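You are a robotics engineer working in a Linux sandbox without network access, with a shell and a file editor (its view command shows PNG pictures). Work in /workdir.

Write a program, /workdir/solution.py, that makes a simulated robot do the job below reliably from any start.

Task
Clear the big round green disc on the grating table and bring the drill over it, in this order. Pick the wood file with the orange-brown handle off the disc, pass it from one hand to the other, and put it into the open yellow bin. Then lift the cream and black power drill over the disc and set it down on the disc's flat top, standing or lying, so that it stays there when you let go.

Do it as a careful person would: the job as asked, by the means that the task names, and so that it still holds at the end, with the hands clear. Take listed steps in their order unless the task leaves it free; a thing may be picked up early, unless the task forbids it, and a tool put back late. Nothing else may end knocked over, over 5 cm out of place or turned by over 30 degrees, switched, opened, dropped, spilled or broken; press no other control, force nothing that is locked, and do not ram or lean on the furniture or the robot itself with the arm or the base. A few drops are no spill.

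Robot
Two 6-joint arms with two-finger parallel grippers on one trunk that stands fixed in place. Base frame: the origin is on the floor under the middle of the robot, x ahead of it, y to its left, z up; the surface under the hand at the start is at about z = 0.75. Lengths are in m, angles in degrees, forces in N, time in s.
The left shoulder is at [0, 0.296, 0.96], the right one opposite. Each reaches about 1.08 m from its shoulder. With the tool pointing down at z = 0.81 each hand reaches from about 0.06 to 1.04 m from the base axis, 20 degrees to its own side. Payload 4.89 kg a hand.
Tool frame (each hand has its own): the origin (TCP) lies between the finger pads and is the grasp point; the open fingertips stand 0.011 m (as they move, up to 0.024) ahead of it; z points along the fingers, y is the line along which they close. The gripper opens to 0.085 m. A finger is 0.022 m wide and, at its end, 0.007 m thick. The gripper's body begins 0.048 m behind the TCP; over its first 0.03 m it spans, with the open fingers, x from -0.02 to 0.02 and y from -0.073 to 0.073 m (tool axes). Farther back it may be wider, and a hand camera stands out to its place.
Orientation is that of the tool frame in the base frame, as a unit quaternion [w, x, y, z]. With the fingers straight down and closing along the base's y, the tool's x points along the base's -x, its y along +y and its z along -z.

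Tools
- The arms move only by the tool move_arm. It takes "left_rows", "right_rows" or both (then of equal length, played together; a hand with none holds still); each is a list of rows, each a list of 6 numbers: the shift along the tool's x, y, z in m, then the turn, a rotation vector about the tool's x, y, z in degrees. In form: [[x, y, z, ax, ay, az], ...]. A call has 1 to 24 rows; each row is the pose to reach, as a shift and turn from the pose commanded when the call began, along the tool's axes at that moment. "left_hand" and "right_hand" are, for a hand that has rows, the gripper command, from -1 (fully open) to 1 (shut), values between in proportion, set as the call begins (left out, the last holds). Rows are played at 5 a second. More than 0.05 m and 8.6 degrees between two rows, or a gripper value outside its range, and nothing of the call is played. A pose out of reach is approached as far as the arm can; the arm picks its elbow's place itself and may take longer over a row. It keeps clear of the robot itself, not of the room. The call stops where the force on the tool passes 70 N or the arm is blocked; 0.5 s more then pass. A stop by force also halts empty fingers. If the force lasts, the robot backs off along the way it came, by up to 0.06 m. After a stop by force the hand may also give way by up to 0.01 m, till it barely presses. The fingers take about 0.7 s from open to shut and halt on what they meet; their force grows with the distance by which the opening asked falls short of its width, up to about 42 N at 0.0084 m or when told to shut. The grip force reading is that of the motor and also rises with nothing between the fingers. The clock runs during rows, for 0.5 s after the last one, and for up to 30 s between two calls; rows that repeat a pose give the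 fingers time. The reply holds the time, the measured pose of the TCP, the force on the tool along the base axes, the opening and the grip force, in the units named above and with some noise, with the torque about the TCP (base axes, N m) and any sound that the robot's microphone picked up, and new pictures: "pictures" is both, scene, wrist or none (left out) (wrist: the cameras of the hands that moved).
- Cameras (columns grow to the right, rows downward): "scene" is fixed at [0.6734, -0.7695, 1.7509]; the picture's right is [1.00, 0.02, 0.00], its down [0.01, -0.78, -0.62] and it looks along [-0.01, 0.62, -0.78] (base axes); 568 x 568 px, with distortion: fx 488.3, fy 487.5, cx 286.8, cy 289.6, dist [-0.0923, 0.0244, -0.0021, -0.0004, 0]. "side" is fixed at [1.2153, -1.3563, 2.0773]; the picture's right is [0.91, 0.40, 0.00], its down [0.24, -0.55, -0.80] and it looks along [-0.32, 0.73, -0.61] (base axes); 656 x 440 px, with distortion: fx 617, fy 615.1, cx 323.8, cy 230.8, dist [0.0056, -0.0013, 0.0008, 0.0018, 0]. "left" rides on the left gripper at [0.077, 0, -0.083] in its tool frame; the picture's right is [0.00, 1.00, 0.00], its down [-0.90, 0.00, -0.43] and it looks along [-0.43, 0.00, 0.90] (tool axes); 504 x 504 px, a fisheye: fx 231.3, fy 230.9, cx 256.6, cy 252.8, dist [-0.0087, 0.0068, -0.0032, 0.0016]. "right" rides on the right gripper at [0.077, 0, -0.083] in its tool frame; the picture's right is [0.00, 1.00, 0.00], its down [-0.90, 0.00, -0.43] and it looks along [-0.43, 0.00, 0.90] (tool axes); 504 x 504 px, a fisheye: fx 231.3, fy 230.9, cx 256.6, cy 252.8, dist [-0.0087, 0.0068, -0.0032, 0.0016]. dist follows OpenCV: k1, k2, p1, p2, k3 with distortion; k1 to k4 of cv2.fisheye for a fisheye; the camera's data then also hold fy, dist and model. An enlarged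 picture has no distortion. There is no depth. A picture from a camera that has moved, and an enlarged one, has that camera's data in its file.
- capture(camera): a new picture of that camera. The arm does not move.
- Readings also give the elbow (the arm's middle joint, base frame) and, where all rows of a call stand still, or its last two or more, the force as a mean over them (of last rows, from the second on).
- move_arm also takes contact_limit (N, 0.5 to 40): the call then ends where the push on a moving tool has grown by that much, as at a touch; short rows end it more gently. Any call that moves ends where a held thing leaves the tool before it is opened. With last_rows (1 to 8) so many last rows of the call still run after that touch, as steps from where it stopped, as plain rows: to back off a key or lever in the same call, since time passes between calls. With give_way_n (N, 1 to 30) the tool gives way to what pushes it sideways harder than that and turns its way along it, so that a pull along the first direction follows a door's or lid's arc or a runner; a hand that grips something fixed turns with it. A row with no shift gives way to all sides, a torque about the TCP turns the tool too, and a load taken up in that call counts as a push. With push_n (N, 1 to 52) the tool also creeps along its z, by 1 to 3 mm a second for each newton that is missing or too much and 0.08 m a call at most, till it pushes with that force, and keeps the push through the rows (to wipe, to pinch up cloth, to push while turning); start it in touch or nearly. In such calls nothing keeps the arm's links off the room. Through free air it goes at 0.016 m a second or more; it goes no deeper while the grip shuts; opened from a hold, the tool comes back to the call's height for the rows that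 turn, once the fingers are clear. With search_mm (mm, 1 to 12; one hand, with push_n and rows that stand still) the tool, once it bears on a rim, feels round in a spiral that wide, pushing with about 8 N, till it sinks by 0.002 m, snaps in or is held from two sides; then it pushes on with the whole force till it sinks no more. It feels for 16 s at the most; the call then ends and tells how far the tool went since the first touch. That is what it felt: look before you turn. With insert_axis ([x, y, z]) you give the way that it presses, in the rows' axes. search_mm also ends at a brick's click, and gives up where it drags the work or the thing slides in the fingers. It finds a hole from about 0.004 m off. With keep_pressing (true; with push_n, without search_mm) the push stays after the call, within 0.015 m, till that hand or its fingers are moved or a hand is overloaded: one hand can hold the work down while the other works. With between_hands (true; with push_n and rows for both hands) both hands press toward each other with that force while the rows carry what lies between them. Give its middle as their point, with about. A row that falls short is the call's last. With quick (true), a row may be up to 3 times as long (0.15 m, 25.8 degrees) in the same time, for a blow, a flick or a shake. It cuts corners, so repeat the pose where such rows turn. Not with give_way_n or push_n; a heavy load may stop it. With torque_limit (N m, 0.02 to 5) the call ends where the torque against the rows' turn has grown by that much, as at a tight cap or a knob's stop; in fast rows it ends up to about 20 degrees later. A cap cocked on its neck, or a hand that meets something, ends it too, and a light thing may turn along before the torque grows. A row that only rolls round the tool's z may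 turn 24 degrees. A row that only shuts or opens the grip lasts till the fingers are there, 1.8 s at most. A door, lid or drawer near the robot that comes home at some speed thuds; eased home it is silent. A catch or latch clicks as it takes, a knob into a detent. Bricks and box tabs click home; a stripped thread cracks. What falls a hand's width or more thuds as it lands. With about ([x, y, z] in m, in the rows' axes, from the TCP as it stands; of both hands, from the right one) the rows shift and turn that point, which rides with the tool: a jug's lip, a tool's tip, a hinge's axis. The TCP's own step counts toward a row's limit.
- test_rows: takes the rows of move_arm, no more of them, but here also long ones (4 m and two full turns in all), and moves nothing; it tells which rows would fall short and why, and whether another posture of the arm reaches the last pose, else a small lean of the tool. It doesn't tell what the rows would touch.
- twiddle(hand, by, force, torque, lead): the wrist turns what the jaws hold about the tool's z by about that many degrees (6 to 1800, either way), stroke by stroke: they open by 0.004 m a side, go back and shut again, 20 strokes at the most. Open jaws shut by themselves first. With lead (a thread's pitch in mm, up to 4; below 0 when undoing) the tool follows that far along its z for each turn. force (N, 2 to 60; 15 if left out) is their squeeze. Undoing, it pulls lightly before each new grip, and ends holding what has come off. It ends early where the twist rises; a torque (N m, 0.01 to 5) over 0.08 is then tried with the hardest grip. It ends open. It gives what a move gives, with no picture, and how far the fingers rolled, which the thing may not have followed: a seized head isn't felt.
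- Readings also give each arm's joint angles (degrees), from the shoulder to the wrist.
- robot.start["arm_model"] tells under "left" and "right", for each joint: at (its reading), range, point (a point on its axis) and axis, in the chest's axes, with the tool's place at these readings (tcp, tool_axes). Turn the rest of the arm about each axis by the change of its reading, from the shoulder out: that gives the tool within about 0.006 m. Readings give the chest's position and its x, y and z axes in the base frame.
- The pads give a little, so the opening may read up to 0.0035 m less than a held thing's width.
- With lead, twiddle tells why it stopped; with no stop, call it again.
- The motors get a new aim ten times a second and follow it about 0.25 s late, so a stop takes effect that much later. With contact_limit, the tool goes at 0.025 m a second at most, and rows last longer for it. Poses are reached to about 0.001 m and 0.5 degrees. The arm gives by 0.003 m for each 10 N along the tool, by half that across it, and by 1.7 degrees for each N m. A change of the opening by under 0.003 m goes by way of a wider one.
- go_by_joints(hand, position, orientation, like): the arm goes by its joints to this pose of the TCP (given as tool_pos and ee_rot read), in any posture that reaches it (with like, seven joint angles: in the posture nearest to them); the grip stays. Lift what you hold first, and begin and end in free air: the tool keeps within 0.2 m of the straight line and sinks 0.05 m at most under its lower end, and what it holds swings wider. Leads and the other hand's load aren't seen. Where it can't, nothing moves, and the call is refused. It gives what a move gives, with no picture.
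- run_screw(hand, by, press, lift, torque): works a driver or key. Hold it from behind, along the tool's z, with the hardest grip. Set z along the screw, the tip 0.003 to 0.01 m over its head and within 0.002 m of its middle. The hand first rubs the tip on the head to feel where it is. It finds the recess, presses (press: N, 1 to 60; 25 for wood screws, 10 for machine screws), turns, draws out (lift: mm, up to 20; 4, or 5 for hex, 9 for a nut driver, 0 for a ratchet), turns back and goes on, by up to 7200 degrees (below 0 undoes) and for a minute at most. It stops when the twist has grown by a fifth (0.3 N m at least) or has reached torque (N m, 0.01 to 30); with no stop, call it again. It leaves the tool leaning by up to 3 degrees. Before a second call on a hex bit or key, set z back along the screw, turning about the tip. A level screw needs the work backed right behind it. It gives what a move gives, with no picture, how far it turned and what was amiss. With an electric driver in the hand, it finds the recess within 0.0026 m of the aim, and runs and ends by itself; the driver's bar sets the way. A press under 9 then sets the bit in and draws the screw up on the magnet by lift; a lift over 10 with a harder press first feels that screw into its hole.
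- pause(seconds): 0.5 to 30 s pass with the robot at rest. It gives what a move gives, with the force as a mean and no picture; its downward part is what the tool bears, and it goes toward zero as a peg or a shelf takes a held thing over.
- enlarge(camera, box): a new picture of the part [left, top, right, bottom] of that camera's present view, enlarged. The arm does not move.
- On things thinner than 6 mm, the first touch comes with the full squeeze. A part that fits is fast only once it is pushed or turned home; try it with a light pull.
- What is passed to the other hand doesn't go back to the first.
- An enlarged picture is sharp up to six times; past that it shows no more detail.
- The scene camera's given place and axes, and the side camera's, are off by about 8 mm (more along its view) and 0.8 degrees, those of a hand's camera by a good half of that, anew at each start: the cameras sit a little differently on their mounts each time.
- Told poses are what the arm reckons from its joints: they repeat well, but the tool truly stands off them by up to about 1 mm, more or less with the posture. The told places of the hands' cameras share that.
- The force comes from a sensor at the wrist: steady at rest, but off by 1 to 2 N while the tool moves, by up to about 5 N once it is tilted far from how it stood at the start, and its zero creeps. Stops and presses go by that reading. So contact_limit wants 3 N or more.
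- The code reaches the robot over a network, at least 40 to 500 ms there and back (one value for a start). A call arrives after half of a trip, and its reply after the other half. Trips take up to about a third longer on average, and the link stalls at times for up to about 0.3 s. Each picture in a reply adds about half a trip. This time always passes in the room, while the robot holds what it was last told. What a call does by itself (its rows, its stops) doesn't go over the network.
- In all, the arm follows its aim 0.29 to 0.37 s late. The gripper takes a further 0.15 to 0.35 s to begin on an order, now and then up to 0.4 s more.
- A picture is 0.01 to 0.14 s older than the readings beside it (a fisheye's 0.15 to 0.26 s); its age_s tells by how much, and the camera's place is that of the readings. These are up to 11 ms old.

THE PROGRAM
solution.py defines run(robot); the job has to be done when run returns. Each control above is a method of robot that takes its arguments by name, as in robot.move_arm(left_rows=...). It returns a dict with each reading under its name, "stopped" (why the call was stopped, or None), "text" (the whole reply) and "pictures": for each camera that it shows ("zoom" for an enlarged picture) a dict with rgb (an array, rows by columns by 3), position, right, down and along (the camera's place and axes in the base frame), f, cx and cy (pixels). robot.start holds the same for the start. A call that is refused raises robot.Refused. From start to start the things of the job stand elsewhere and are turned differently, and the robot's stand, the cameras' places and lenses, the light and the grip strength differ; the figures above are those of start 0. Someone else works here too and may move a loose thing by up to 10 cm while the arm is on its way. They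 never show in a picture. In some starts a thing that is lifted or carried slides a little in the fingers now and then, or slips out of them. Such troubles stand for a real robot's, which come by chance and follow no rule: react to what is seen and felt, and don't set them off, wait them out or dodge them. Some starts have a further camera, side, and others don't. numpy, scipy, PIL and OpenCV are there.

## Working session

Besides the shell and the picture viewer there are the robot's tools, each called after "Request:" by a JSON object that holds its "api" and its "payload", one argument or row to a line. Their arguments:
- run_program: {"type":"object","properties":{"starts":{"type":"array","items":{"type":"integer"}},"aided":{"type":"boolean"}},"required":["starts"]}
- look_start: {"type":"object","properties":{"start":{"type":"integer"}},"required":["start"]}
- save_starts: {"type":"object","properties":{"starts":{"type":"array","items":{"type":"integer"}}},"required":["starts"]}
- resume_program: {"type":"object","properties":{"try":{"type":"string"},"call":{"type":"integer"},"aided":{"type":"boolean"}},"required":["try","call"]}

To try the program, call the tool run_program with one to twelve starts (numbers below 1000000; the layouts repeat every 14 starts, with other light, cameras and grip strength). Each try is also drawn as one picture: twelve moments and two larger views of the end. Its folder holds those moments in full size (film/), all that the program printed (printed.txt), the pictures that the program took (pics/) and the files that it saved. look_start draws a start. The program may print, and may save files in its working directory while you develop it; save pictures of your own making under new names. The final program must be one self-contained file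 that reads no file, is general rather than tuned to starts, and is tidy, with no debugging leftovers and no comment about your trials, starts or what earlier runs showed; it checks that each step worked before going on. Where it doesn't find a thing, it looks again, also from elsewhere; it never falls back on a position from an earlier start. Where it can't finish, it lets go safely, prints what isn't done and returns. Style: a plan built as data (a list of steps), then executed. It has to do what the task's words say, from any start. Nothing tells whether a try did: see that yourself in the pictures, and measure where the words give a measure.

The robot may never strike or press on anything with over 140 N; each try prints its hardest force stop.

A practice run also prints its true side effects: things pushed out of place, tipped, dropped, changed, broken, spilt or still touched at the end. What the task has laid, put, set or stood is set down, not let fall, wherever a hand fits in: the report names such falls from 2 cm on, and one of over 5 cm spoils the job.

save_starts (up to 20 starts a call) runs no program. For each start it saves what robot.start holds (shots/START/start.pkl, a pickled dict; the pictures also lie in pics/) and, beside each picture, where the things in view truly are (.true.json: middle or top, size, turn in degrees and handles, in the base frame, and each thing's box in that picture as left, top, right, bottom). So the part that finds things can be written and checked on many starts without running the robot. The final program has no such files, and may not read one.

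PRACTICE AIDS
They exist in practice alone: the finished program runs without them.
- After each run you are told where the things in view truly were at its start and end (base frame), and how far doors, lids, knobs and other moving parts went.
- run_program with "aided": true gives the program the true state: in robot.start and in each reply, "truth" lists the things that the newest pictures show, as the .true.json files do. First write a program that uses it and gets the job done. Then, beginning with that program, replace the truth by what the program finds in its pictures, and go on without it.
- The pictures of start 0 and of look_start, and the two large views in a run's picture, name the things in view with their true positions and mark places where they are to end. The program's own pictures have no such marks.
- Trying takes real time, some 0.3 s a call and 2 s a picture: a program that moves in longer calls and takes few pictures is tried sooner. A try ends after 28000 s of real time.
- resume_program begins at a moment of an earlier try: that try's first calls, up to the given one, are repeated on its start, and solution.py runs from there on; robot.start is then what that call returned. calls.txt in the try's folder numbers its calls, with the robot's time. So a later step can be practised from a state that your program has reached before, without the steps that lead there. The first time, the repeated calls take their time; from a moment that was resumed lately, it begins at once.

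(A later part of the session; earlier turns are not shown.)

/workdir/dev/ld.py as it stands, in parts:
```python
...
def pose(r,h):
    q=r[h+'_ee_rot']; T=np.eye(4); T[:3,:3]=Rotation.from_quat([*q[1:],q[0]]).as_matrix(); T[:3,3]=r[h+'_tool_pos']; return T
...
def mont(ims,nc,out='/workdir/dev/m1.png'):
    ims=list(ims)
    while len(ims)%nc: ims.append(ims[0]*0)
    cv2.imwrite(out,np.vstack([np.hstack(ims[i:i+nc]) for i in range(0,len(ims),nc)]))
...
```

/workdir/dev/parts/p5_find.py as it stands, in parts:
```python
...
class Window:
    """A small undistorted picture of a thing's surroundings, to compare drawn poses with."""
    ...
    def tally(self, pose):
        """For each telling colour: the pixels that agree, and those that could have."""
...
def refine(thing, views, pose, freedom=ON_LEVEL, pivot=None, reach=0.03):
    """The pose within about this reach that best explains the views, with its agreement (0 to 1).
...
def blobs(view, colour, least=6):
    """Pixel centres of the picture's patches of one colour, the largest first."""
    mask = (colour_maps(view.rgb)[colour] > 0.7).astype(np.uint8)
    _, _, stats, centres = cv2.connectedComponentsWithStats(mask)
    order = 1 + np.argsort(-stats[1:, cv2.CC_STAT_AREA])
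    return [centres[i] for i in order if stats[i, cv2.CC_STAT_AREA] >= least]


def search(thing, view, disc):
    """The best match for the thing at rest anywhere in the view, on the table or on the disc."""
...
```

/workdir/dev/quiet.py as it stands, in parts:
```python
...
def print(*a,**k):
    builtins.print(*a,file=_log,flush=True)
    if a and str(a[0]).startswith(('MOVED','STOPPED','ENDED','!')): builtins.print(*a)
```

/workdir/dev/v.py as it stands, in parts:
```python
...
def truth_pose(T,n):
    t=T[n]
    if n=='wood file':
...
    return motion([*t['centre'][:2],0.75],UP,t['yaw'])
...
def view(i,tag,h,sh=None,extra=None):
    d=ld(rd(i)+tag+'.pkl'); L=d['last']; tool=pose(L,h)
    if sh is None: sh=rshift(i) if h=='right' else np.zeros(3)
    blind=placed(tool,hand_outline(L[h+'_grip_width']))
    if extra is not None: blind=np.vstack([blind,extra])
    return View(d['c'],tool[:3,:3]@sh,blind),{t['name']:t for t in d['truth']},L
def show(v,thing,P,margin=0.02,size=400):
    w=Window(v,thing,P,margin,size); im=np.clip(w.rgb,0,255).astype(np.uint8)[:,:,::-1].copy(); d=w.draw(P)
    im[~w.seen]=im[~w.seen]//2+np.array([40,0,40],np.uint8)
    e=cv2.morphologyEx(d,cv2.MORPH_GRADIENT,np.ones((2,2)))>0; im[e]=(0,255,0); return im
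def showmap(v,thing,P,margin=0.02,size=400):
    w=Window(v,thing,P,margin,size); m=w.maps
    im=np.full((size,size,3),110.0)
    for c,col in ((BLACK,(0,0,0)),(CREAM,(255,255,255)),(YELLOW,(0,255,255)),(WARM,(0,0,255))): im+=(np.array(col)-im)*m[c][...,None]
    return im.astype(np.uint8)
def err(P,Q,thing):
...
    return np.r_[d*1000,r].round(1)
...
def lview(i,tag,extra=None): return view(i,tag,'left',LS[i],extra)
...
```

```bash
cd /workdir; cat dev/parts/p3_view.py dev/parts/p4_things.py
```

```text
# ---------------------------------------------------------------- pictures

class View:
    """A picture with its camera. `blind` holds spheres that may stand before what is looked at."""

    def __init__(self, picture, offset=0.0, blind=None):
        self.rgb = np.asarray(picture["rgb"]).astype(np.float32)
        self.position = np.asarray(picture["position"], float) + offset
        self.axes = np.array([picture["right"], picture["down"], picture["along"]], float)
        self.focal = np.array([picture["f"], picture.get("fy", picture["f"])])
        self.centre = np.array([picture["cx"], picture["cy"]])
        self.fisheye = picture.get("model") == "fisheye"
        self.dist = np.asarray(picture.get("dist", np.zeros(5)), float)
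        self.blind = np.zeros((0, 4)) if blind is None else blind

    def behind(self, *spheres):
        """The same view with more that stands in the way."""
        view = copy.copy(self)
        view.blind = np.vstack([self.blind, *spheres])
        return view

    def _bend(self, plane):
        """Distort normalised picture coordinates."""
        k = self.dist
        a, b = plane[..., 0], plane[..., 1]
        r2 = a * a + b * b
        if self.fisheye:
            return plane * (1 + r2 * (k[0] + r2 * (k[1] + r2 * (k[2] + r2 * k[3]))))[..., None]
        skew = np.stack([2 * k[2] * a * b + k[3] * (r2 + 2 * a * a),
                         2 * k[3] * a * b + k[2] * (r2 + 2 * b * b)], -1)
        return plane * (1 + r2 * (k[0] + r2 * (k[1] + r2 * k[4])))[..., None] + skew

    def project(self, points):
        """Pixels of points, and which of them lie in the picture."""
        local = (np.asarray(points, float) - self.position) @ self.axes.T
        across = np.hypot(local[..., 0], local[..., 1]) + 1e-12
        angle = np.arctan2(across, local[..., 2])
        widest = 1.07 if self.fisheye else 0.85
        spread = np.minimum(angle, 1.3) if self.fisheye else np.tan(np.minimum(angle, widest))
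        pixels = self._bend(local[..., :2] * (spread / across)[..., None]) * self.focal + self.centre
        size = np.array(self.rgb.shape[1::-1])
        return pixels, (angle < widest) & ((pixels > 1) & (pixels < size - 2)).all(-1)

    def rays(self, pixels):
        bent = (np.asarray(pixels, float) - self.centre) / self.focal
        plane = bent
        for _ in range(8):
            plane = plane + bent - self._bend(plane)
        r = np.linalg.norm(plane, axis=-1, keepdims=True) + 1e-12
        angle = r if self.fisheye else np.arctan(r)
        return np.concatenate([plane / r * np.sin(angle), np.cos(angle)], -1) @ self.axes

    def on_level(self, pixels, height):
        """Where the rays through these pixels meet a level plane."""
        rays = self.rays(pixels)
        return self.position + rays * (height - self.position[2]) / np.minimum(rays[..., 2:], -0.05)

    def hidden(self, points, depth=np.inf):
        """Which directions are covered by blind spheres that lie nearer than this depth."""
        rays = unit(points - self.position)
        hit = np.zeros(rays.shape[:-1], bool)
        for *centre, radius in self.blind:
            towards = centre - self.position
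            if radius < np.linalg.norm(towards) < depth + radius:
                hit |= rays @ towards > math.sqrt(towards @ towards - radius ** 2)
        return hit

    def sample(self, image, points):
        """Values of a picture-sized image at a 2-D array of points, and where they are seen."""
        pixels, inside = self.project(points)
        return cv2.remap(image, pixels.astype(np.float32), None, cv2.INTER_LINEAR), inside


def hand_outline(opening):
    """Spheres, in the tool frame, that cover the fingers and the palm in a picture."""
    _, tip = finger_state(opening)
    linkage = hand_spheres(opening)[5:] + (0, 0, 0, 0.003)
    parts = [linkage[linkage[:, 0] < 0.05], beads((0, -0.025, -0.073), (0, 0.025, -0.073), 0.028, 5)]
    for side in (-1, 1):
        y = opening / 2
        parts.append(beads((0, side * (y + 0.006), tip - 0.006), (0, side * (y + 0.012), tip - 0.045), 0.010, 6))
        parts.append(beads((0.014, side * (y + 0.012), tip - 0.05), (0.014, side * 0.013, -0.077), 0.010, 8))
        parts.append(beads((0, side * (y + 0.02), tip - 0.055), (0, side * 0.045, -0.075), 0.018, 4))
    return np.vstack(parts)


def camera_offset(view, tool, opening):
    """How far a hand's camera sits from its told place (tool axes), from the edges of its
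    fingertips against a bright ground. None if they don't stand out."""
    _, tip = finger_state(opening)
    inner, outer = [], []
    for side in (-1, 1):
        y = side * opening / 2
        for a, b, out in (((-0.007, y, tip), (0.007, y, tip), (0, 0, 0.0013)),
                          ((-0.011, y, tip - 0.016), (-0.011, y, tip - 0.004), (-0.0013, 0, 0))):
            inner.append(np.linspace(a, b, 10) - out)
            outer.append(np.linspace(a, b, 10) + out)
    inner, outer = np.vstack(inner), np.vstack(outer)
    grey = cv2.GaussianBlur(view.rgb.mean(2), (0, 0), 0.8)

    def contrast(offsets):
        dark, light = (view.sample(grey, carry(tool, edge - offsets[:, None]))[0] for edge in (inner, outer))
        step = (light - dark) / (np.abs(light - dark) + light + 20) * 2
        return step.reshape(len(offsets), 4, -1).mean(2)

    best = np.zeros(3)
    for reach, count in ((0.02, 29), (0.0016, 9), (0.0004, 9)):
        grid = np.linspace(-reach, reach, count)
        offsets = best + np.stack(np.meshgrid(grid, grid, grid), -1).reshape(-1, 3)
        edges = contrast(offsets)
        top = (edges.mean(1) + 0.3 * edges.min(1)).argmax()
        best = offsets[top]
    return best if edges[top].min() > 0.2 else None


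# ---------------------------------------------------------------- the things of the job

TABLE, DISC_TOP, DISC_FLAT = 0.75, 0.997, 0.23
WARM, YELLOW, CREAM, BLACK, PLAIN = range(1, 6)


def disc_distance(points):
    """Distance to the disc of points taken from the middle of its top."""
    radius, height = np.hypot(points[..., 0], points[..., 1]), points[..., 2]
    return np.maximum.reduce([height, radius - 0.345, 0.68 * (radius - 0.268) + 0.73 * height])


def block(low, high):
    return np.array(list(product(*zip(low, high))))


def barrel(*rings, height=0.0, sides=12, tall=1.0):
    """Corners of a faceted body along x, from (x, half width) pairs."""
    angles = (np.arange(sides) + 0.5) * 2 * math.pi / sides
    ring = np.column_stack([0 * angles, np.cos(angles), tall * np.sin(angles)]) / math.cos(math.pi / sides)
    return np.vstack([ring * radius + (x, 0, height) for x, radius in rings])


class Thing:
    """A rigid thing.

    pieces: (colour, corners) of its convex parts. telling: how much each colour counts in
    recognising it; the first is searched for, at the points `marks`. spheres or boxes: its body,
    for clearance. rolls: the turns about x at which it can rest.
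    """

    def __init__(self, name, pieces, telling, marks, mass_centre, rolls=(0,), spheres=(), boxes=None):
        self.name, self.telling, self.marks, self.mass_centre = name, telling, marks, mass_centre
        self.spheres, self.boxes = np.vstack([np.zeros((0, 4)), *spheres]), boxes
        self.colours = [colour for colour, _ in pieces]
        self.corners = np.vstack([corners for _, corners in pieces])
        ends = np.cumsum([0] + [len(corners) for _, corners in pieces])
        self.slices = [slice(a, b) for a, b in zip(ends, ends[1:])]
        self.middles = np.array([corners.mean(0) for _, corners in pieces])
        self.rests = [self.settled(turn(X, roll)) for roll in rolls]

    def middle(self, pose):
        return carry(pose, self.mass_centre)

    def lowest(self, pose):
        corners = carry(pose, self.corners)
        return corners[corners[:, 2].argmin()]

    def rested(self, pose, height):
        return raised(pose, height - self.lowest(pose)[2])

    def settled(self, pose):
        """The pose on a level surface at height 0 into which it would rock from this one."""
        def rocked(angles):
            return self.rested(turn(X, angles[0]) @ turn(Y, angles[1]) @ pose, 0)
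        return rocked(nearest_best(lambda angles: self.middle(rocked(angles))[2], 2, 1.0))

    def moved(self, a, b):
        return np.linalg.norm(carry(a, self.corners) - carry(b, self.corners), axis=1).max()

    def distance(self, pose, points):
        local = carry(inverse(pose), points)
        return sphere_distance(local, self.spheres) if self.boxes is None else box_distance(local, self.boxes)


# The file: x along the handle from its butt, z across the blade's flats. The blade dips a little.
BLADE = shift(0.12, 0, -0.001) @ turn(Y, 4.1)
FILE_TIP = carry(BLADE, (0.125, 0, 0))
FILE = Thing("file", [
    (WARM, barrel((0, 0.007), (0.008, 0.013), (0.06, 0.0136), (0.101, 0.01), (0.105, 0.0088), sides=8)),
    (PLAIN, barrel((0.105, 0.0086), (0.118, 0.0086))),
    (BLACK, carry(BLADE, block((0, -0.0087, -0.0025), (0.125, 0.0087, 0.0025)))),
], telling={WARM: 0.8, BLACK: 0.2}, marks=[(0.05, 0, 0)], mass_centre=(0.13, 0, 0), spheres=[
    beads((0.0135, 0, 0), (0.07, 0, 0), 0.0148, 5), beads((0.085, 0, 0), (0.11, 0, 0), 0.012, 3),
    *(placed(BLADE, beads((0, y, 0), (0.122, y, 0), 0.003, 8)) for y in (-0.006, 0.006))])

# The bin: on its base, y from the low front lip to the back wall. The last box is its floor.
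BIN_FLOOR, BIN_RIM = 0.006, 0.125
BIN_BOXES = np.array([[(-0.075, -0.1175, 0), (-0.071, 0.1175, BIN_RIM)],
                      [(0.071, -0.1175, 0), (0.075, 0.1175, BIN_RIM)],
                      [(-0.075, 0.1125, 0), (0.075, 0.1175, BIN_RIM)],
                      [(-0.075, 0.1025, 0.109), (0.075, 0.1175, BIN_RIM)],
                      [(-0.075, -0.1175, 0), (0.075, -0.1125, 0.072)],
                      [(-0.075, -0.1175, 0), (0.075, 0.1175, BIN_FLOOR)]])
BIN = Thing("bin", [(YELLOW, block(*box)) for box in BIN_BOXES], telling={YELLOW: 1.0},
            marks=[(0, 0, 0.09)], mass_centre=(0, 0, 0.05), boxes=BIN_BOXES)

# The drill: standing on its battery, x towards the bit. Its switch and its trigger are red.
DRILL_AXIS = 0.198
DRILL = Thing("drill", [
    (CREAM, barrel((-0.047, 0.026), (-0.02, 0.029), (0.035, 0.029), (0.055, 0.028),
                   height=DRILL_AXIS, tall=1.1)),
    (BLACK, barrel((-0.076, 0.019), (-0.047, 0.026), height=DRILL_AXIS, tall=1.1)),
    (PLAIN, barrel((0.055, 0.027), (0.078, 0.027), height=DRILL_AXIS)),
    (BLACK, barrel((0.078, 0.025), (0.098, 0.025), height=DRILL_AXIS)),
    (BLACK, barrel((0.098, 0.021), (0.135, 0.021), (0.147, 0.012), height=DRILL_AXIS)),
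    (WARM, block((0.007, -0.009, 0.229), (0.025, 0.009, 0.238))),
    (WARM, block((0.022, -0.008, 0.135), (0.04, 0.008, 0.16))),
    (BLACK, block((-0.028, -0.016, 0.075), (0.02, 0.016, 0.168))),
    (CREAM, np.vstack([block((-0.035, -0.035, 0.05), (0.07, 0.035, 0.062)),
                       block((-0.03, -0.025, 0.062), (0.055, 0.025, 0.075))])),
    (BLACK, block((-0.04, -0.037, 0), (0.075, 0.037, 0.05))),
], telling={WARM: 0.3, CREAM: 0.35, BLACK: 0.35}, marks=[(0.016, 0, 0.235), (0.031, 0, 0.148)],
    mass_centre=(0.022, 0, 0.12), rolls=(0, 90, -90), spheres=[
    beads((-0.047, 0, DRILL_AXIS), (0.07, 0, DRILL_AXIS), 0.031, 7),
    beads((0.09, 0, DRILL_AXIS), (0.13, 0, DRILL_AXIS), 0.023, 3),
    beads((0.15, 0, DRILL_AXIS), (0.217, 0, DRILL_AXIS), 0.005, 8),
    beads((-0.005, 0, 0.08), (0, 0, 0.16), 0.024, 5),
    *(beads((-0.018, y, 0.026), (0.053, y, 0.026), 0.027, 3) for y in (-0.014, 0.014))])
```

```bash
cd /workdir; cat dev/parts/p5_find.py; cat dev/ld.py dev/v.py dev/t15.py
```

```text
# ---------------------------------------------------------------- finding things in pictures

RECOGNISED = 0.62
GRID = 0.004
GROUND = np.dstack(np.meshgrid(np.arange(0.1, 1.5, GRID), np.arange(-1.1, 1.1, GRID)))

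# Ways in which a thing may be off its expected pose: shifts along, then turns about, x, y and z.
ON_LEVEL, IN_JAWS, BUT_ROLL, ANY_WAY = (0, 1, 5), (0, 2, 4), (0, 1, 2, 4, 5), (0, 1, 2, 3, 4, 5)

Match = namedtuple("Match", "pose agreement score")


def disc_votes(view):
    """For each place on GROUND, how much the view shows the disc's two rims round a smooth top."""
    span = np.arange(-90, 91) * GRID
    spoke = span[None] + 1j * span[:, None]
    inside = (np.abs(spoke) < 0.21) / np.sum(np.abs(spoke) < 0.21)
    votes = 0
    for radius, height in ((0.245, DISC_TOP), (0.325, 0.93)):
        points = np.dstack([GROUND, np.full(GROUND.shape[:2], height)])
        flat, seen = view.sample(np.log(view.rgb.mean(2) + 20), points)
        slope = cv2.Sobel(flat, -1, 1, 0) + 1j * cv2.Sobel(flat, -1, 0, 1)
        edges = slope ** 2 / (np.abs(slope) ** 2 + 0.02) * (seen & ~view.hidden(points))
        ring = (np.abs(np.abs(spoke) - radius) < 0.012) * np.exp(2j * np.angle(spoke))
        ring /= np.abs(ring).sum()
        votes += cv2.filter2D(edges.real, -1, ring.real) + cv2.filter2D(edges.imag, -1, ring.imag)
        votes -= 0.3 * cv2.filter2D(np.abs(edges), -1, inside)
    return votes


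def colour_maps(rgb):
    """For each colour of the things, how well each pixel matches it (0 to 1)."""
    red, green, blue = cv2.split(rgb)
    light = red + green + blue
    total = light + 60
    bright = light / (np.percentile(light[::4, ::4], 85) + 1)
    yellowness = (np.minimum(red, green) - blue - 0.5 * np.maximum(red - green, 0)) / total
    maps = np.zeros((PLAIN + 1, *light.shape), np.float32)
    maps[WARM] = ramp((red - green) / total, 0.0, 0.07) * ramp(yellowness, 0.11, 0.06)
    maps[YELLOW] = ramp(yellowness, 0.04, 0.12)
    maps[CREAM] = (ramp((green - red) / total, 0.085, 0.055) * ramp(bright, 0.40, 0.60)
                   * ramp((red - blue) / total, 0.08, 0.04))
    maps[BLACK] = ramp(bright, 0.58, 0.36) * ramp((red - blue) / total, 0.09, 0.04)
    return maps


class Window:
    """A small undistorted picture of a thing's surroundings, to compare drawn poses with."""

    # For each colour: what a pixel counts, and the match at which it speaks neither way.
    WEIGHT = np.array([0, 2.0, 1.0, 0.6, 0.6, 0], np.float32)[:, None, None]
    EVEN = np.array([0, 0.4, 0.4, 0.75, 0.65, 0], np.float32)[:, None, None]

    def __init__(self, view, thing, pose, margin, size):
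        self.thing, self.eye, self.size = thing, view.position, size
        corners = carry(pose, thing.corners) - self.eye
        rays, depths = unit(corners), np.linalg.norm(corners, axis=1)
        end = rays[(rays @ rays.mean(0)).argmin()]
        along = unit(end + rays[(rays @ end).argmin()])
        self.axes = (frame((0, 0, 0), x=end, z=along) @ turn(UP, 35))[:3, :3]
        spread = np.arccos(np.clip(rays @ along, -1, 1)) + margin / depths
        self.focal = size / 2 / math.tan(min(spread.max(), 1.1))
        grid = (np.arange(size) - size / 2) / self.focal
        points = self.eye + np.dstack([*np.meshgrid(grid, grid), np.ones((size, size))]) @ self.axes.T
        self.rgb, inside = view.sample(view.rgb, points)
        hidden = view.hidden(points[1::4, 1::4], depths.max()).astype(np.uint8)
        self.seen = inside & (cv2.resize(hidden, (size, size), interpolation=cv2.INTER_NEAREST) == 0)
        self.maps = colour_maps(self.rgb)
        self.evidence = ((self.maps - self.EVEN) * self.WEIGHT * self.seen).ravel()
        self.pixel_area = (view.focal[0] / self.focal) ** 2

    def draw(self, pose):
        """The thing's colours as they would appear at this pose."""
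        local = (carry(pose, self.thing.corners) - self.eye) @ self.axes
        pixels = local[:, :2] / np.maximum(local[:, 2:], 0.02) * self.focal + self.size / 2
        pixels = np.round(np.clip(pixels, -2000, 2000) * 16).astype(np.int32)
        depths = np.linalg.norm(carry(pose, self.thing.middles) - self.eye, axis=1)
        drawing = np.zeros((self.size, self.size), np.uint8)
        for piece in np.argsort(-depths):
            outline = cv2.convexHull(pixels[self.thing.slices[piece]])
            cv2.fillConvexPoly(drawing, outline, self.thing.colours[piece], shift=4)
        return drawing

    def score(self, pose):
        drawing = self.draw(pose).ravel()
        drawn = np.flatnonzero(drawing > 0)
        return self.pixel_area * float(self.evidence[drawing[drawn].astype(int) * drawing.size + drawn].sum())

    def tally(self, pose):
        """For each telling colour: the pixels that agree, and those that could have."""
        drawing, counts = self.draw(pose), []
        for colour in self.thing.telling:
            expected, match = (drawing == colour) & self.seen, self.maps[colour]
            possible = expected.sum()
            if colour in (WARM, YELLOW):
                reach = 2 * int(0.12 * math.sqrt(possible) + 2) + 1
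                near = cv2.dilate(expected.astype(np.uint8), np.ones((reach, reach))) > 0
                possible += match[near & (drawing == 0) & self.seen].sum()
            counts.append((match[expected].sum(), possible))
        return self.pixel_area * np.array(counts)


def refine(thing, views, pose, freedom=ON_LEVEL, pivot=None, reach=0.03):
    """The pose within about this reach that best explains the views, with its agreement (0 to 1).
    `freedom` is taken in the frame `pivot`, else in the room's axes at the thing's middle."""
    pivot = shift(*thing.middle(pose)) if pivot is None else pivot

    def moved(steps):
        twist = np.zeros(6)
        twist[list(freedom)] = steps * reach
        return pivot @ shift(*twist[:3]) @ turn(twist[3:], 500 * np.linalg.norm(twist[3:])) @ start

    def cost(steps):
        candidate = moved(steps)
        return -sum(window.score(candidate) for window in windows)

    for size in (160, 380):
        windows = [Window(view, thing, pose, reach + 0.01, size) for view in views]
        start = inverse(pivot) @ pose
        pose = moved(nearest_best(cost, len(freedom), -0.2, nearest_best(cost, len(freedom), 0.5)))
        reach /= 3.5
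    agreeing, possible = sum(window.tally(pose) for window in windows).T
    agreement = np.dot(agreeing / (possible + 4), list(thing.telling.values()))
    return Match(pose, agreement, sum(window.score(pose) for window in windows))


def blobs(view, colour, least=6):
    """Pixel centres of the picture's patches of one colour, the largest first."""
    mask = (colour_maps(view.rgb)[colour] > 0.7).astype(np.uint8)
    _, _, stats, centres = cv2.connectedComponentsWithStats(mask)
    order = 1 + np.argsort(-stats[1:, cv2.CC_STAT_AREA])
    return [centres[i] for i in order if stats[i, cv2.CC_STAT_AREA] >= least]


def search(thing, view, disc):
    """The best match for the thing at rest anywhere in the view, on the table or on the disc."""
    guesses = []
    patches = blobs(view, next(iter(thing.telling)))[:25]
    for pixel, height, rest, mark in product(patches, (TABLE, DISC_TOP), thing.rests, thing.marks):
        mark = carry(rest, mark)
        spot = view.on_level(pixel, height + mark[2])
        on_disc = np.linalg.norm((spot - disc)[:2]) < 0.28
        if on_disc != (height == DISC_TOP) or not 0.3 < np.linalg.norm(spot[:2]) < 1.2:
            continue
        poses = [shift(*spot) @ turn(UP, yaw) @ shift(*-mark) @ rest for yaw in range(0, 360, 12)]
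        window = Window(view, thing, poses[0], 0.15, 200)
        scores = np.array([window.score(pose) for pose in poses])
        peaks = (scores >= np.roll(scores, 1)) & (scores > np.roll(scores, -1))
        guesses += [(scores[i], poses[i]) for i in np.flatnonzero(peaks)]
    guesses.sort(key=lambda guess: -guess[0])
    matches = [refine(thing, [view], pose) for _, pose in guesses[:8]]
    return max(matches, key=lambda match: match.agreement, default=Match(None, 0, 0))


import pickle,glob,json,sys,os,time
for f in sorted(glob.glob('/workdir/dev/parts/p[0-9]*.py')): exec(compile(open(f).read(),f,'exec'))
np.set_printoptions(precision=4,suppress=True,linewidth=170)
def pose(r,h):
    q=r[h+'_ee_rot']; T=np.eye(4); T[:3,:3]=Rotation.from_quat([*q[1:],q[0]]).as_matrix(); T[:3,3]=r[h+'_tool_pos']; return T
def ld(f): return pickle.load(open(f,'rb'))
def rd(i): return '/workdir/runs/%s_start%d/'%('006' if i<2 else '007',i)
def bgr(v): return np.ascontiguousarray(np.clip(v.rgb,0,255).astype(np.uint8)[:,:,::-1])
def mont(ims,nc,out='/workdir/dev/m1.png'):
    ims=list(ims)
    while len(ims)%nc: ims.append(ims[0]*0)
    cv2.imwrite(out,np.vstack([np.hstack(ims[i:i+nc]) for i in range(0,len(ims),nc)]))
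def motion(s=(0,0,0),axis=UP,degrees=0): return shift(*s)@turn(axis,degrees)
def level(a): return np.array([math.cos(a),math.sin(a),0])
def heading(v): return math.atan2(v[1],v[0])
exec(open('/workdir/dev/ld.py').read())
def truth_pose(T,n):
    t=T[n]
    if n=='wood file':
        u=level(math.radians(t['yaw'])); return frame(np.array([*t['centre'][:2],0.997+0.0152])-u*0.1225,x=u)@motion(axis=(0,1,0),degrees=0.6)
    return motion([*t['centre'][:2],0.75],UP,t['yaw'])
SH=pickle.load(open('/workdir/dev/sh.pkl','rb'))
def rshift(i): return SH[i][1] if i in (8,11) else SH[i][0]
def view(i,tag,h,sh=None,extra=None):
    d=ld(rd(i)+tag+'.pkl'); L=d['last']; tool=pose(L,h)
    if sh is None: sh=rshift(i) if h=='right' else np.zeros(3)
    blind=placed(tool,hand_outline(L[h+'_grip_width']))
    if extra is not None: blind=np.vstack([blind,extra])
    return View(d['c'],tool[:3,:3]@sh,blind),{t['name']:t for t in d['truth']},L
def show(v,thing,P,margin=0.02,size=400):
    w=Window(v,thing,P,margin,size); im=np.clip(w.rgb,0,255).astype(np.uint8)[:,:,::-1].copy(); d=w.draw(P)
    im[~w.seen]=im[~w.seen]//2+np.array([40,0,40],np.uint8)
    e=cv2.morphologyEx(d,cv2.MORPH_GRADIENT,np.ones((2,2)))>0; im[e]=(0,255,0); return im
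def showmap(v,thing,P,margin=0.02,size=400):
    w=Window(v,thing,P,margin,size); m=w.maps
    im=np.full((size,size,3),110.0)
    for c,col in ((BLACK,(0,0,0)),(CREAM,(255,255,255)),(YELLOW,(0,255,255)),(WARM,(0,0,255))): im+=(np.array(col)-im)*m[c][...,None]
    return im.astype(np.uint8)
def err(P,Q,thing):
    d=Q[:3,:3].T@(thing.middle(P)-thing.middle(Q)); r=Rotation.from_matrix(Q[:3,:3].T@P[:3,:3]).as_rotvec(degrees=True)
    return np.r_[d*1000,r].round(1)
LS=pickle.load(open('/workdir/dev/ls.pkl','rb'))
def lview(i,tag,extra=None): return view(i,tag,'left',LS[i],extra)
def has(i,tag): return os.path.exists(rd(i)+tag+'.pkl')
def fcmp(P,t):
    c=carry(P,FILE.corners); return np.r_[1000*(carry(P,(0.1225,0,0))-t['centre']),(math.degrees(heading(P[:3,0]))-t['yaw']+180)%360-180,1000*(c[:,2].min()-t['foot_top_z'][0]),1000*(c[:,2].max()-t['foot_top_z'][1])].round(1)
def tk(side): return BLADE@frame((0.016,0,0),x=(-1,0,0),z=(0,side,0))@motion(axis=(0,1,0),degrees=-5)@motion((0,0,-0.008))
exec(open('/workdir/dev/v.py').read())
for th in (FILE,BIN,DRILL): print([ (Rotation.from_matrix(r[:3,:3]).as_euler('xyz',degrees=True).round(1),r[2,3].round(4)) for r in th.rests])
for tag,h in (('survey_r','r'),('survey_l','l')):
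  for n,th in (('wood file',FILE),('parts bin',BIN),('power drill',DRILL)):
    o=[]; t=time.time()
    for i in range(14):
        v,T,L=view(i,tag,'right') if h=='r' else lview(i,tag); T={**view(i,'survey_r','right')[1],**lview(i,'survey_l')[1]}
        m=search(th,v,np.array(T['green disc top']['top'])); Q=truth_pose(T,n)
        o.append('-' if m.pose is None else '%d/%.2f'%(1000*th.moved(m.pose,Q),m.agreement))
    print(tag,n,' '.join(o),round((time.time()-t)/14,2))
```

```bash
cd /workdir; cat dev/rig1.py dev/e4.py; cat dev/quiet.py dev/m.py
```

```text
import pickle,json
np.set_printoptions(precision=4,suppress=True,linewidth=150)
class Rig:
    def __init__(self, robot):
        self.robot, self.now = robot, robot.start
        chest=np.array(robot.start['chest position'])
        self.arms={h:Arm(robot.start['arm_model'][h],chest) for h in ('left','right')} if 'arm_model' in robot.start else None
        self.n=0
    def pose(self, hand):
        w, x, y, z = self.now[hand + "_ee_rot"]
        pose = np.eye(4)
        pose[:3, :3] = Rotation.from_quat([x, y, z, w]).as_matrix()
        pose[:3, 3] = self.now[hand + "_tool_pos"]
        return pose
    def play(self, paths, speed=1.0, **options):
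        effort = {}
        for hand, path in paths.items():
            steps = np.array([gap(a, b) for a, b in zip(path, path[1:])]) / (0.04, 7.0)
            effort[hand] = np.r_[0, np.cumsum(steps.max(1) + 1e-6)]
        total = max(e[-1] for e in effort.values()) / speed
        calls = max(1, math.ceil(total / 20))
        count = math.ceil(total / calls) + 2
        pace = np.minimum(1, np.minimum(np.arange(1, count + 1), np.arange(count, 0, -1)) / 3)
        for call in range(calls):
            share = (call + np.cumsum(pace) / pace.sum()) / calls
            rows = {}
            for hand, path in paths.items():
                local = np.linalg.inv(self.pose(hand)) @ path
                at = np.clip(share,0,1) * effort[hand][-1]
                shifts = [np.interp(at, effort[hand], local[:, i, 3]) for i in range(3)]
                turns = Slerp(effort[hand], Rotation.from_matrix(local[:, :3, :3]))(at)
                rows[hand + "_rows"] = np.column_stack([*shifts, turns.as_rotvec(degrees=True)]).tolist()
            self.now = self.robot.move_arm(**rows, **options)
            extra=[l for l in self.now['text'].split('\n') if not any(l.startswith(p) for p in ('clock','left_','right_','chest','left joints allow','right joints allow','truth'))]
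            if extra: print('   >>',self.now['clock'],extra)
            if self.now["stopped"]:
                return self.now["stopped"]
    def path(self,hand,*goals):
        out=[self.pose(hand)[None]]
        for g in goals:
            best=None
            for lw in (False,True):
                p=sweep(out[-1][-1],g,lw); j,e,_=self.arms[hand].posture(p)
                if np.abs(np.diff(j[:,5])).max()<90: best=p; break
            if e.min()<3: print('  low ease',hand,e.min(),j[e.argmin()])
            out.append(p[1:])
        return np.concatenate(out)
    def go(self,hand,*goals,**kw): return self.play({hand:self.path(hand,*goals)},**kw)
    def grip(self,hand,opening,n=4):
        self.now=self.robot.move_arm(**{hand+'_rows':[[0]*6]*n,hand+'_hand':float(np.clip(1-2*opening/0.085,-1,1))})
    def say(self,tag,h):
        r=self.now; print(tag,r['clock'],h,r[h+'_tool_pos'],'F',r[h+'_contact_force'],'T',r[h+'_torque'],'w',r[h+'_grip_width'],r[h+'_grip_force'])
    def keep(s,tag,c,r):
        pickle.dump(dict(c=c,truth=r.get('truth'),last={k:v for k,v in s.now.items() if k not in('pictures',)}),open(tag+'.pkl','wb')); cv2.imwrite(tag+'.png',c['rgb'][:,:,::-1])
        s.T={t['name']:t for t in r.get('truth',[])}
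    def shot(s,cam,tag):
        r=s.robot.capture(camera=cam); c=r['pictures'][cam]; s.keep(tag,c,r); return c
    def zoom(s,cam,box,tag):
        r=s.robot.enlarge(camera=cam,box=[int(b) for b in box]); c=r['pictures']['zoom']; s.keep(tag,c,r); return c
    def zoom_at(s,cam,c,P,half,tag):
        u,v=project(c,P)[0]; H,W=c['rgb'].shape[:2]
        u=min(max(u,half),W-half); v=min(max(v,half),H-half)
        return s.zoom(cam,[u-half,v-half,u+half,v+half],tag)
class Done(Exception): pass
def run(robot):
    try: main(robot)
    except Done as e: print('ENDED',e)
def main(robot):
    g=Rig(robot); T={t['name']:t for t in robot.start['truth']}; sc=robot.start['pictures']['scene']
    def tr(tag):
        for n in ('wood file','parts bin','power drill'):
            if n in g.T:
                a,b=T[n],g.T[n]
                if n not in held and np.linalg.norm(np.subtract(a['centre'],b['centre']))>0.004: print('MOVED',tag,g.now['clock'],n,a['centre'],a['yaw'],'->',b['centre'],b['yaw'],b['tilt'])
                T[n]=b
    def look(h,tag,P=None,half=120):
        c=g.shot(h,tag); tr(tag)
        if P is not None: g.zoom_at(h,c,P,half,tag+'_z')
        return c
    def chk(stop,tag,h):
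        if stop and 'as much as was asked' not in stop:
            g.say('STOPPED '+tag,h); g.now=robot.pause(seconds=1.5); g.shot(h,'stop_hand'); a=dict(g.T); g.shot('scene','stop_scene'); a.update(g.T); print([(n,a[n]['centre'],a[n]['yaw'],a[n]['tilt']) for n in ('wood file','power drill') if n in a]); raise Done(tag)
    held=set()
    DOWN=lambda x,y,z:frame((x,y,z),x=(-1,0,0),z=-UP)
    g.play({'right':g.path('right',DOWN(0.62,-0.4,1.32)),'left':g.path('left',DOWN(0.62,0.2,1.27))})
    look('right','survey_r'); look('left','survey_l'); g.zoom('right',[130,200,380,450],'fingers_r')
    top=np.array(T['green disc top']['top'])
    for it in range(3):
        F=T['wood file']; u=level(math.radians(F['yaw']))
        butt=np.array([*F['centre'][:2],top[2]+0.0168])-u*0.1225
        file=frame(butt,x=u)@motion(axis=(0,1,0),degrees=3.4)
        P=carry(file,(0.05,0,0)); P[2]=top[2]+0.026
        best=None
        for sgn in (1,-1):
          for pitch in (0,10,-10,20,-20):
            for roll in (0,12,-12):
                G=frame(P,x=u*sgn,z=-UP)@motion(axis=(1,0,0),degrees=roll)@motion(axis=(0,1,0),degrees=pitch)
                j,e,_=g.arms['right'].posture(np.array([G,backed(G,0.09)])); sc_=min(e.min(),18)-abs(pitch)*0.3-abs(roll)*0.5+sgn*3
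                if best is None or sc_>best[0]: best=(sc_,G,sgn,pitch,roll)
        G=best[1]
        g.go('right',backed(G,0.09)); look('right','file_pre',carry(file,(0.1,0,0)),170)
        if np.linalg.norm(np.subtract(F['centre'],T['wood file']['centre']))<0.003: break
    print('grasp',best[2:])
    g.grip('right',0.055); g.go('right',backed(G,0.02)); look('right','file_near')
    g.go('right',raised(G,-0.012),speed=0.1,contact_limit=5)
    g.go('right',raised(g.pose('right'),0.005)); g.grip('right',0); g.say('shut','right')
    hold=np.linalg.inv(g.pose('right'))@file; held.add('wood file')
    if g.now['right_grip_width']<0.02: raise Done('missed')
    chk(g.go('right',raised(g.pose('right'),0.08),speed=0.6),'lift','right'); look('right','file_lift')
    def slid(tag,h,hold):
        if 'wood file' in g.T: print('  slide',tag,(np.linalg.inv(g.pose(h))@np.r_[g.T['wood file']['centre'],1])[:3]-carry(hold,(0.1225,0,0)),g.now[h+'_grip_width'])
    slid('lift','right',hold)
    best=None; spot=top+unit([0.06-top[0],0.42-top[1],0])*0.12+UP*0.14
    for yaw in range(0,360,15):
      for side in (1,-1):
        for roll in (-45,-30,30,45):
            H=frame(spot,x=level(math.radians(yaw)))@motion(axis=(1,0,0),degrees=roll)@motion((-0.11,0,0))
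            R=H@np.linalg.inv(hold); tk=frame((0.136,0,0),x=(-1,0,0),z=(0,side,0))@motion(axis=(0,1,0),degrees=-5)@motion((0,0,-0.008)); L=H@tk
            if L[2,2]>-0.3 or L[1,2]>-0.2: continue
            jr,er,sr=g.arms['right'].posture(R[None]); jl,el,sl=g.arms['left'].posture(np.array([L,backed(L,0.1)]))
            d=(np.linalg.norm(sr[0][:,None,:3]-sl[0][None,:,:3],axis=2)-sr[0][:,None,3]-sl[0][None,:,3]).min()
            s_=min(er.min(),el.min(),30)+min(d,0.12)*200-abs(jr[0,5]-g.now['right_joint angles'][6])*0.02
            if best is None or s_>best[0]: best=(s_,R,L,H,tk,yaw,side,roll,er,el,d)
    print('hand',best[5:]); R,L,H,tk=best[1:5]
    chk(g.play({'right':g.path('right',R),'left':g.path('left',backed(L,0.12))},speed=0.7),'present','right')
    look('right','pass_r'); slid('present','right',hold); look('left','pass_l',carry(H,(0.1,0,0)),140); g.zoom('left',[130,200,380,450],'fingers_l')
    g.grip('left',0.04); chk(g.go('left',L,speed=0.5),'take','left'); look('left','pass_at')
    g.grip('left',0,6); g.say('shut','left')
    if g.now['left_grip_width']<0.002: raise Done('missed pass')
    g.grip('right',0.06); g.go('right',backed(g.pose('right'),0.12)); hold=np.linalg.inv(tk)
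    look('left','held_l'); g.zoom('left',[100,60,420,380],'held_l_z'); slid('passed','left',hold)
    def inbin(Bp,k,slope,shift,h):
        X=Bp@motion((-0.0017*k,0,0),UP,90+30.2*k)@motion((-shift,0,0))@motion(axis=(0,1,0),degrees=slope)@motion(axis=(1,0,0),degrees=k*0.7*slope+90*np.sign(hold[2,1])*-1*0+rr)@motion((-0.1225,0,0))
        return raised(X,0.756+0.009+h-carry(X,(0.245,0,0))[2])@np.linalg.inv(hold)
    rr=90*np.sign(-tk[1,2]); first=True
    for it in range(3):
        B=T['parts bin']; Bp=motion([*B['centre'][:2],0.75],UP,B['yaw']); best=None
        for k in (1,-1):
            K=np.array([inbin(Bp,k,*a) for a in [(10,0.03,0.2),(20,0.035,0.10),(20,0.003,0.06),(18,0,0.003),(4,0,0.002)]])
            j,e,_=g.arms['left'].posture(K); s_=min(e.min(),40)-(100 if np.abs(np.diff(j[:,5])).max()>90 else 0)
            if best is None or s_>best[0]: best=(s_,K,k,e)
        K=best[1]
        if first:
            via=raised(K[0],1.13-K[0][2,3]); chk(g.play({'right':g.path('right',DOWN(0.55,-0.4,1.25)),'left':g.path('left',via)},speed=0.7),'carry','left'); look('left','bin_high',Bp[:3,3]+UP*0.06,130); slid('carried','left',hold); first=False
        chk(g.go('left',K[0],speed=0.7),'hover','left'); look('left','bin_hover'); slid('hover','left',hold)
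        if np.linalg.norm(np.subtract(B['centre'],T['parts bin']['centre']))<0.003: break
    print('bin',best[2:]); held.add('parts bin')
    st=g.go('left',*K[1:4],speed=0.4,contact_limit=4); chk(st,'insert','left'); g.say('in','left'); look('left','bin_in'); slid('in','left',hold)
    if not st: st=g.go('left',K[4],speed=0.2,contact_limit=4); chk(st,'flatten','left'); g.say('flat','left')
    look('left','bin_flat'); print(g.T.get('wood file'),g.T.get('parts bin'))
    g.grip('left',0.024); g.go('left',backed(g.pose('left'),0.08),speed=0.4); g.go('left',raised(g.pose('left'),0.15)); look('left','bin_done',Bp[:3,3],120); print(g.T.get('wood file'),g.T.get('parts bin'))
    g.grip('right',0.085); g.go('left',DOWN(0.42,0.5,1.25)); first=True
    for it in range(3):
        Dt=T['power drill']; D=np.array(Dt['centre']); f=level(math.radians(Dt['yaw']))
        for t in (30,33,36,39,42,45):
            z=-f*math.sin(math.radians(t))-UP*math.cos(math.radians(t)); G=frame((0,0,0),x=-f,z=z)
            G[:3,3]=D+f*0.0215+UP*(0.9405-D[2])-carry(G,(0.011,0,0.0194))
            j,e,_=g.arms['right'].posture(np.array([G,raised(G,0.03)]))
            if j[:,2].min()>15: break
        if first: g.go('right',raised(backed(G,0.17),0.1)); look('right','drill_far',D+f*0.03+UP*0.04,100); first=False
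        g.go('right',backed(G,0.10)); look('right','drill_pre',D+f*0.03+UP*0.06,130)
        if np.linalg.norm(D-T['power drill']['centre'])<0.003: break
    print('drill tilt',t,G[:3,3])
    g.go('right',backed(G,0.03)); g.go('right',G,speed=0.2,contact_limit=4); look('right','drill_at'); g.grip('right',0,6); g.say('shut','right'); held.add('power drill')
    d0=carry(np.linalg.inv(g.pose('right')),D)
    def dsl(tag):
        look('right',tag); d=g.T.get('power drill'); print('  dslide',tag,carry(np.linalg.inv(g.pose('right')),d['centre'])-d0,d['tilt'],g.now['right_grip_width'])
    chk(g.go('right',raised(g.pose('right'),0.02),speed=0.2),'dlift','right'); dsl('drill_lift')
    q=g.pose('right'); inw=unit([0.06-q[0,3],-0.42-q[1,3],0]); hi=motion(inw*0.10+UP*0.275)@q
    chk(g.go('right',hi,speed=0.5),'dhigh','right'); dsl('drill_high')
    over=hi.copy(); over[:3,:3]=turn(UP,-28)@hi[:3,:3]; over[:2,3]=top[:2]+[0.0,0.02]
    chk(g.go('right',over,speed=0.5),'dover','right'); dsl('drill_over')
    chk(g.go('right',raised(over,-0.05),speed=0.1,contact_limit=12),'ddown','right'); g.say('down','right'); g.go('right',raised(g.pose('right'),-0.003)); g.say('down','right'); dsl('drill_down')
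    g.grip('right',0.085,6); g.go('right',backed(g.pose('right'),0.12)); look('right','drill_end'); print(g.T.get('power drill'))
import builtins
_log=open('log.txt','w')
def print(*a,**k):
    builtins.print(*a,file=_log,flush=True)
    if a and str(a[0]).startswith(('MOVED','STOPPED','ENDED','!')): builtins.print(*a)
import sys,cv2,numpy as np
out=sys.argv[1]; nc=int(sys.argv[2]); S=int(sys.argv[3]); ims=[]
for f in sys.argv[4:]:
    im=cv2.imread(f); k=S/max(im.shape[:2]); im=cv2.resize(im,None,fx=k,fy=k,interpolation=cv2.INTER_AREA if k<1 else cv2.INTER_CUBIC)[:S,:S]
    o=np.zeros((S,S,3),np.uint8); o[:im.shape[0],:im.shape[1]]=im
    cv2.putText(o,f.split('/')[-1][:-4],(3,14),0,0.5,(0,255,255),1); ims.append(o)
while len(ims)%nc: ims.append(ims[0]*0)
cv2.imwrite(out,np.vstack([np.hstack(ims[i:i+nc]) for i in range(0,len(ims),nc)]))
```

View /workdir/start0/pics/000_scene.png

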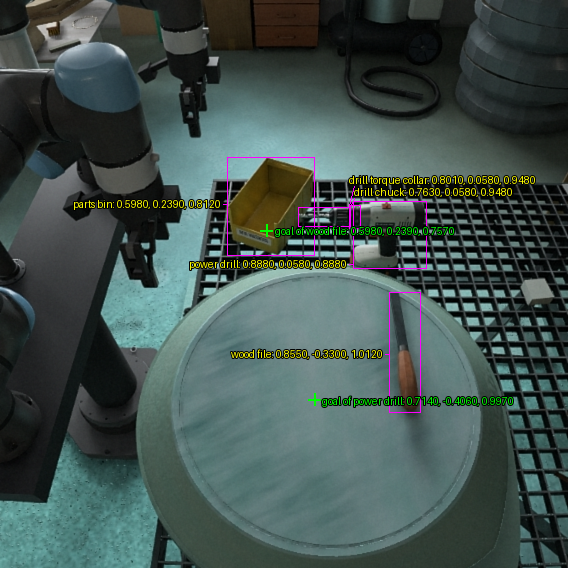

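```bash
cd /workdir; cat > dev/t16.py <<'E'
exec(open('/workdir/dev/v.py').read())
ims=[]
for i in (4,6,8,0,2,9):
    v,T,L=lview(i,'survey_l'); T={**view(i,'survey_r','right')[1],**lview(i,'survey_l')[1]}
    m=search(DRILL,v,np.array(T['green disc top']['top'])); Q=truth_pose(T,'power drill')
    r=refine(DRILL,[v],Q)
    print(i,m.agreement.round(2),round(m.score),m.pose[:3,3],Rotation.from_matrix(m.pose[:3,:3]).as_euler('xyz',degrees=True).round(0),'true',r.agreement.round(2),round(r.score),err(r.pose,Q,DRILL),len(blobs(v,WARM)))
    w=Window(v,DRILL,r.pose,0.02,380); t=w.tally(r.pose); print('   ',(t[:,0]/(t[:,1]+4)).round(2),t[:,1].round())
    w=Window(v,DRILL,m.pose,0.02,380); t=w.tally(m.pose); print('   ',(t[:,0]/(t[:,1]+4)).round(2),t[:,1].round())
    if i in (4,6,8): ims+=[show(v,DRILL,m.pose,size=330),showmap(v,DRILL,m.pose,size=330),show(v,DRILL,r.pose,size=330),showmap(v,DRILL,r.pose,size=330)]
mont(ims,4)
E
python3 dev/t16.py
```

```text
4 0.79 79 [ 1.1058 -0.2472  0.7895] [-93.   0.  16.] true 0.76 183 [ 0.8 -5.3  0.   0.   0.   3.2] 22
    [0.76 0.99 0.55] [  87. 1404. 1505.]
    [0.64 0.93 0.79] [ 46. 166. 251.]
6 0.63 13 [ 1.183  -0.1624  0.7895] [-93.   0.  60.] true 0.63 33 [ 4.5 -1.1  0.   0.   0.   3.5] 25
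    [0.42 0.92 0.51] [  25. 1060. 1029.]
    [0.45 0.84 0.56] [ 41. 336. 378.]
8 0.59 -2 [ 1.1624 -0.185   0.7895] [  93.    0. -135.] true 0.68 34 [ 4.  -4.3  0.   0.   0.   5.2] 9
    [0.58 0.92 0.54] [  17. 1030. 1180.]
    [0.43 0.5  0.81] [ 42. 316. 318.]
0 0.78 225 [0.8863 0.0607 0.75  ] [   0.    0. -177.] true 0.78 227 [ 2.4 -1.6  0.   0.   0.   2.4] 12
    [0.76 0.97 0.61] [  88. 1418. 1523.]
    [0.75 0.97 0.61] [  88. 1423. 1522.]
2 0.77 197 [0.8853 0.055  0.75  ] [   0.    0. -179.] true 0.77 198 [2.7 3.5 0.  0.  0.  0.8] 9
    [0.74 0.98 0.59] [  84. 1340. 1449.]
    [0.74 0.98 0.59] [  84. 1340. 1452.]
9 0.78 144 [0.8792 0.0607 0.75  ] [   0.    0. -178.] true 0.78 144 [ 8.5 -1.6  0.   0.   0.   2.3] 16
    [0.81 0.98 0.56] [  55. 1204. 1409.]
    [0.82 0.98 0.56] [  56. 1204. 1409.]
```

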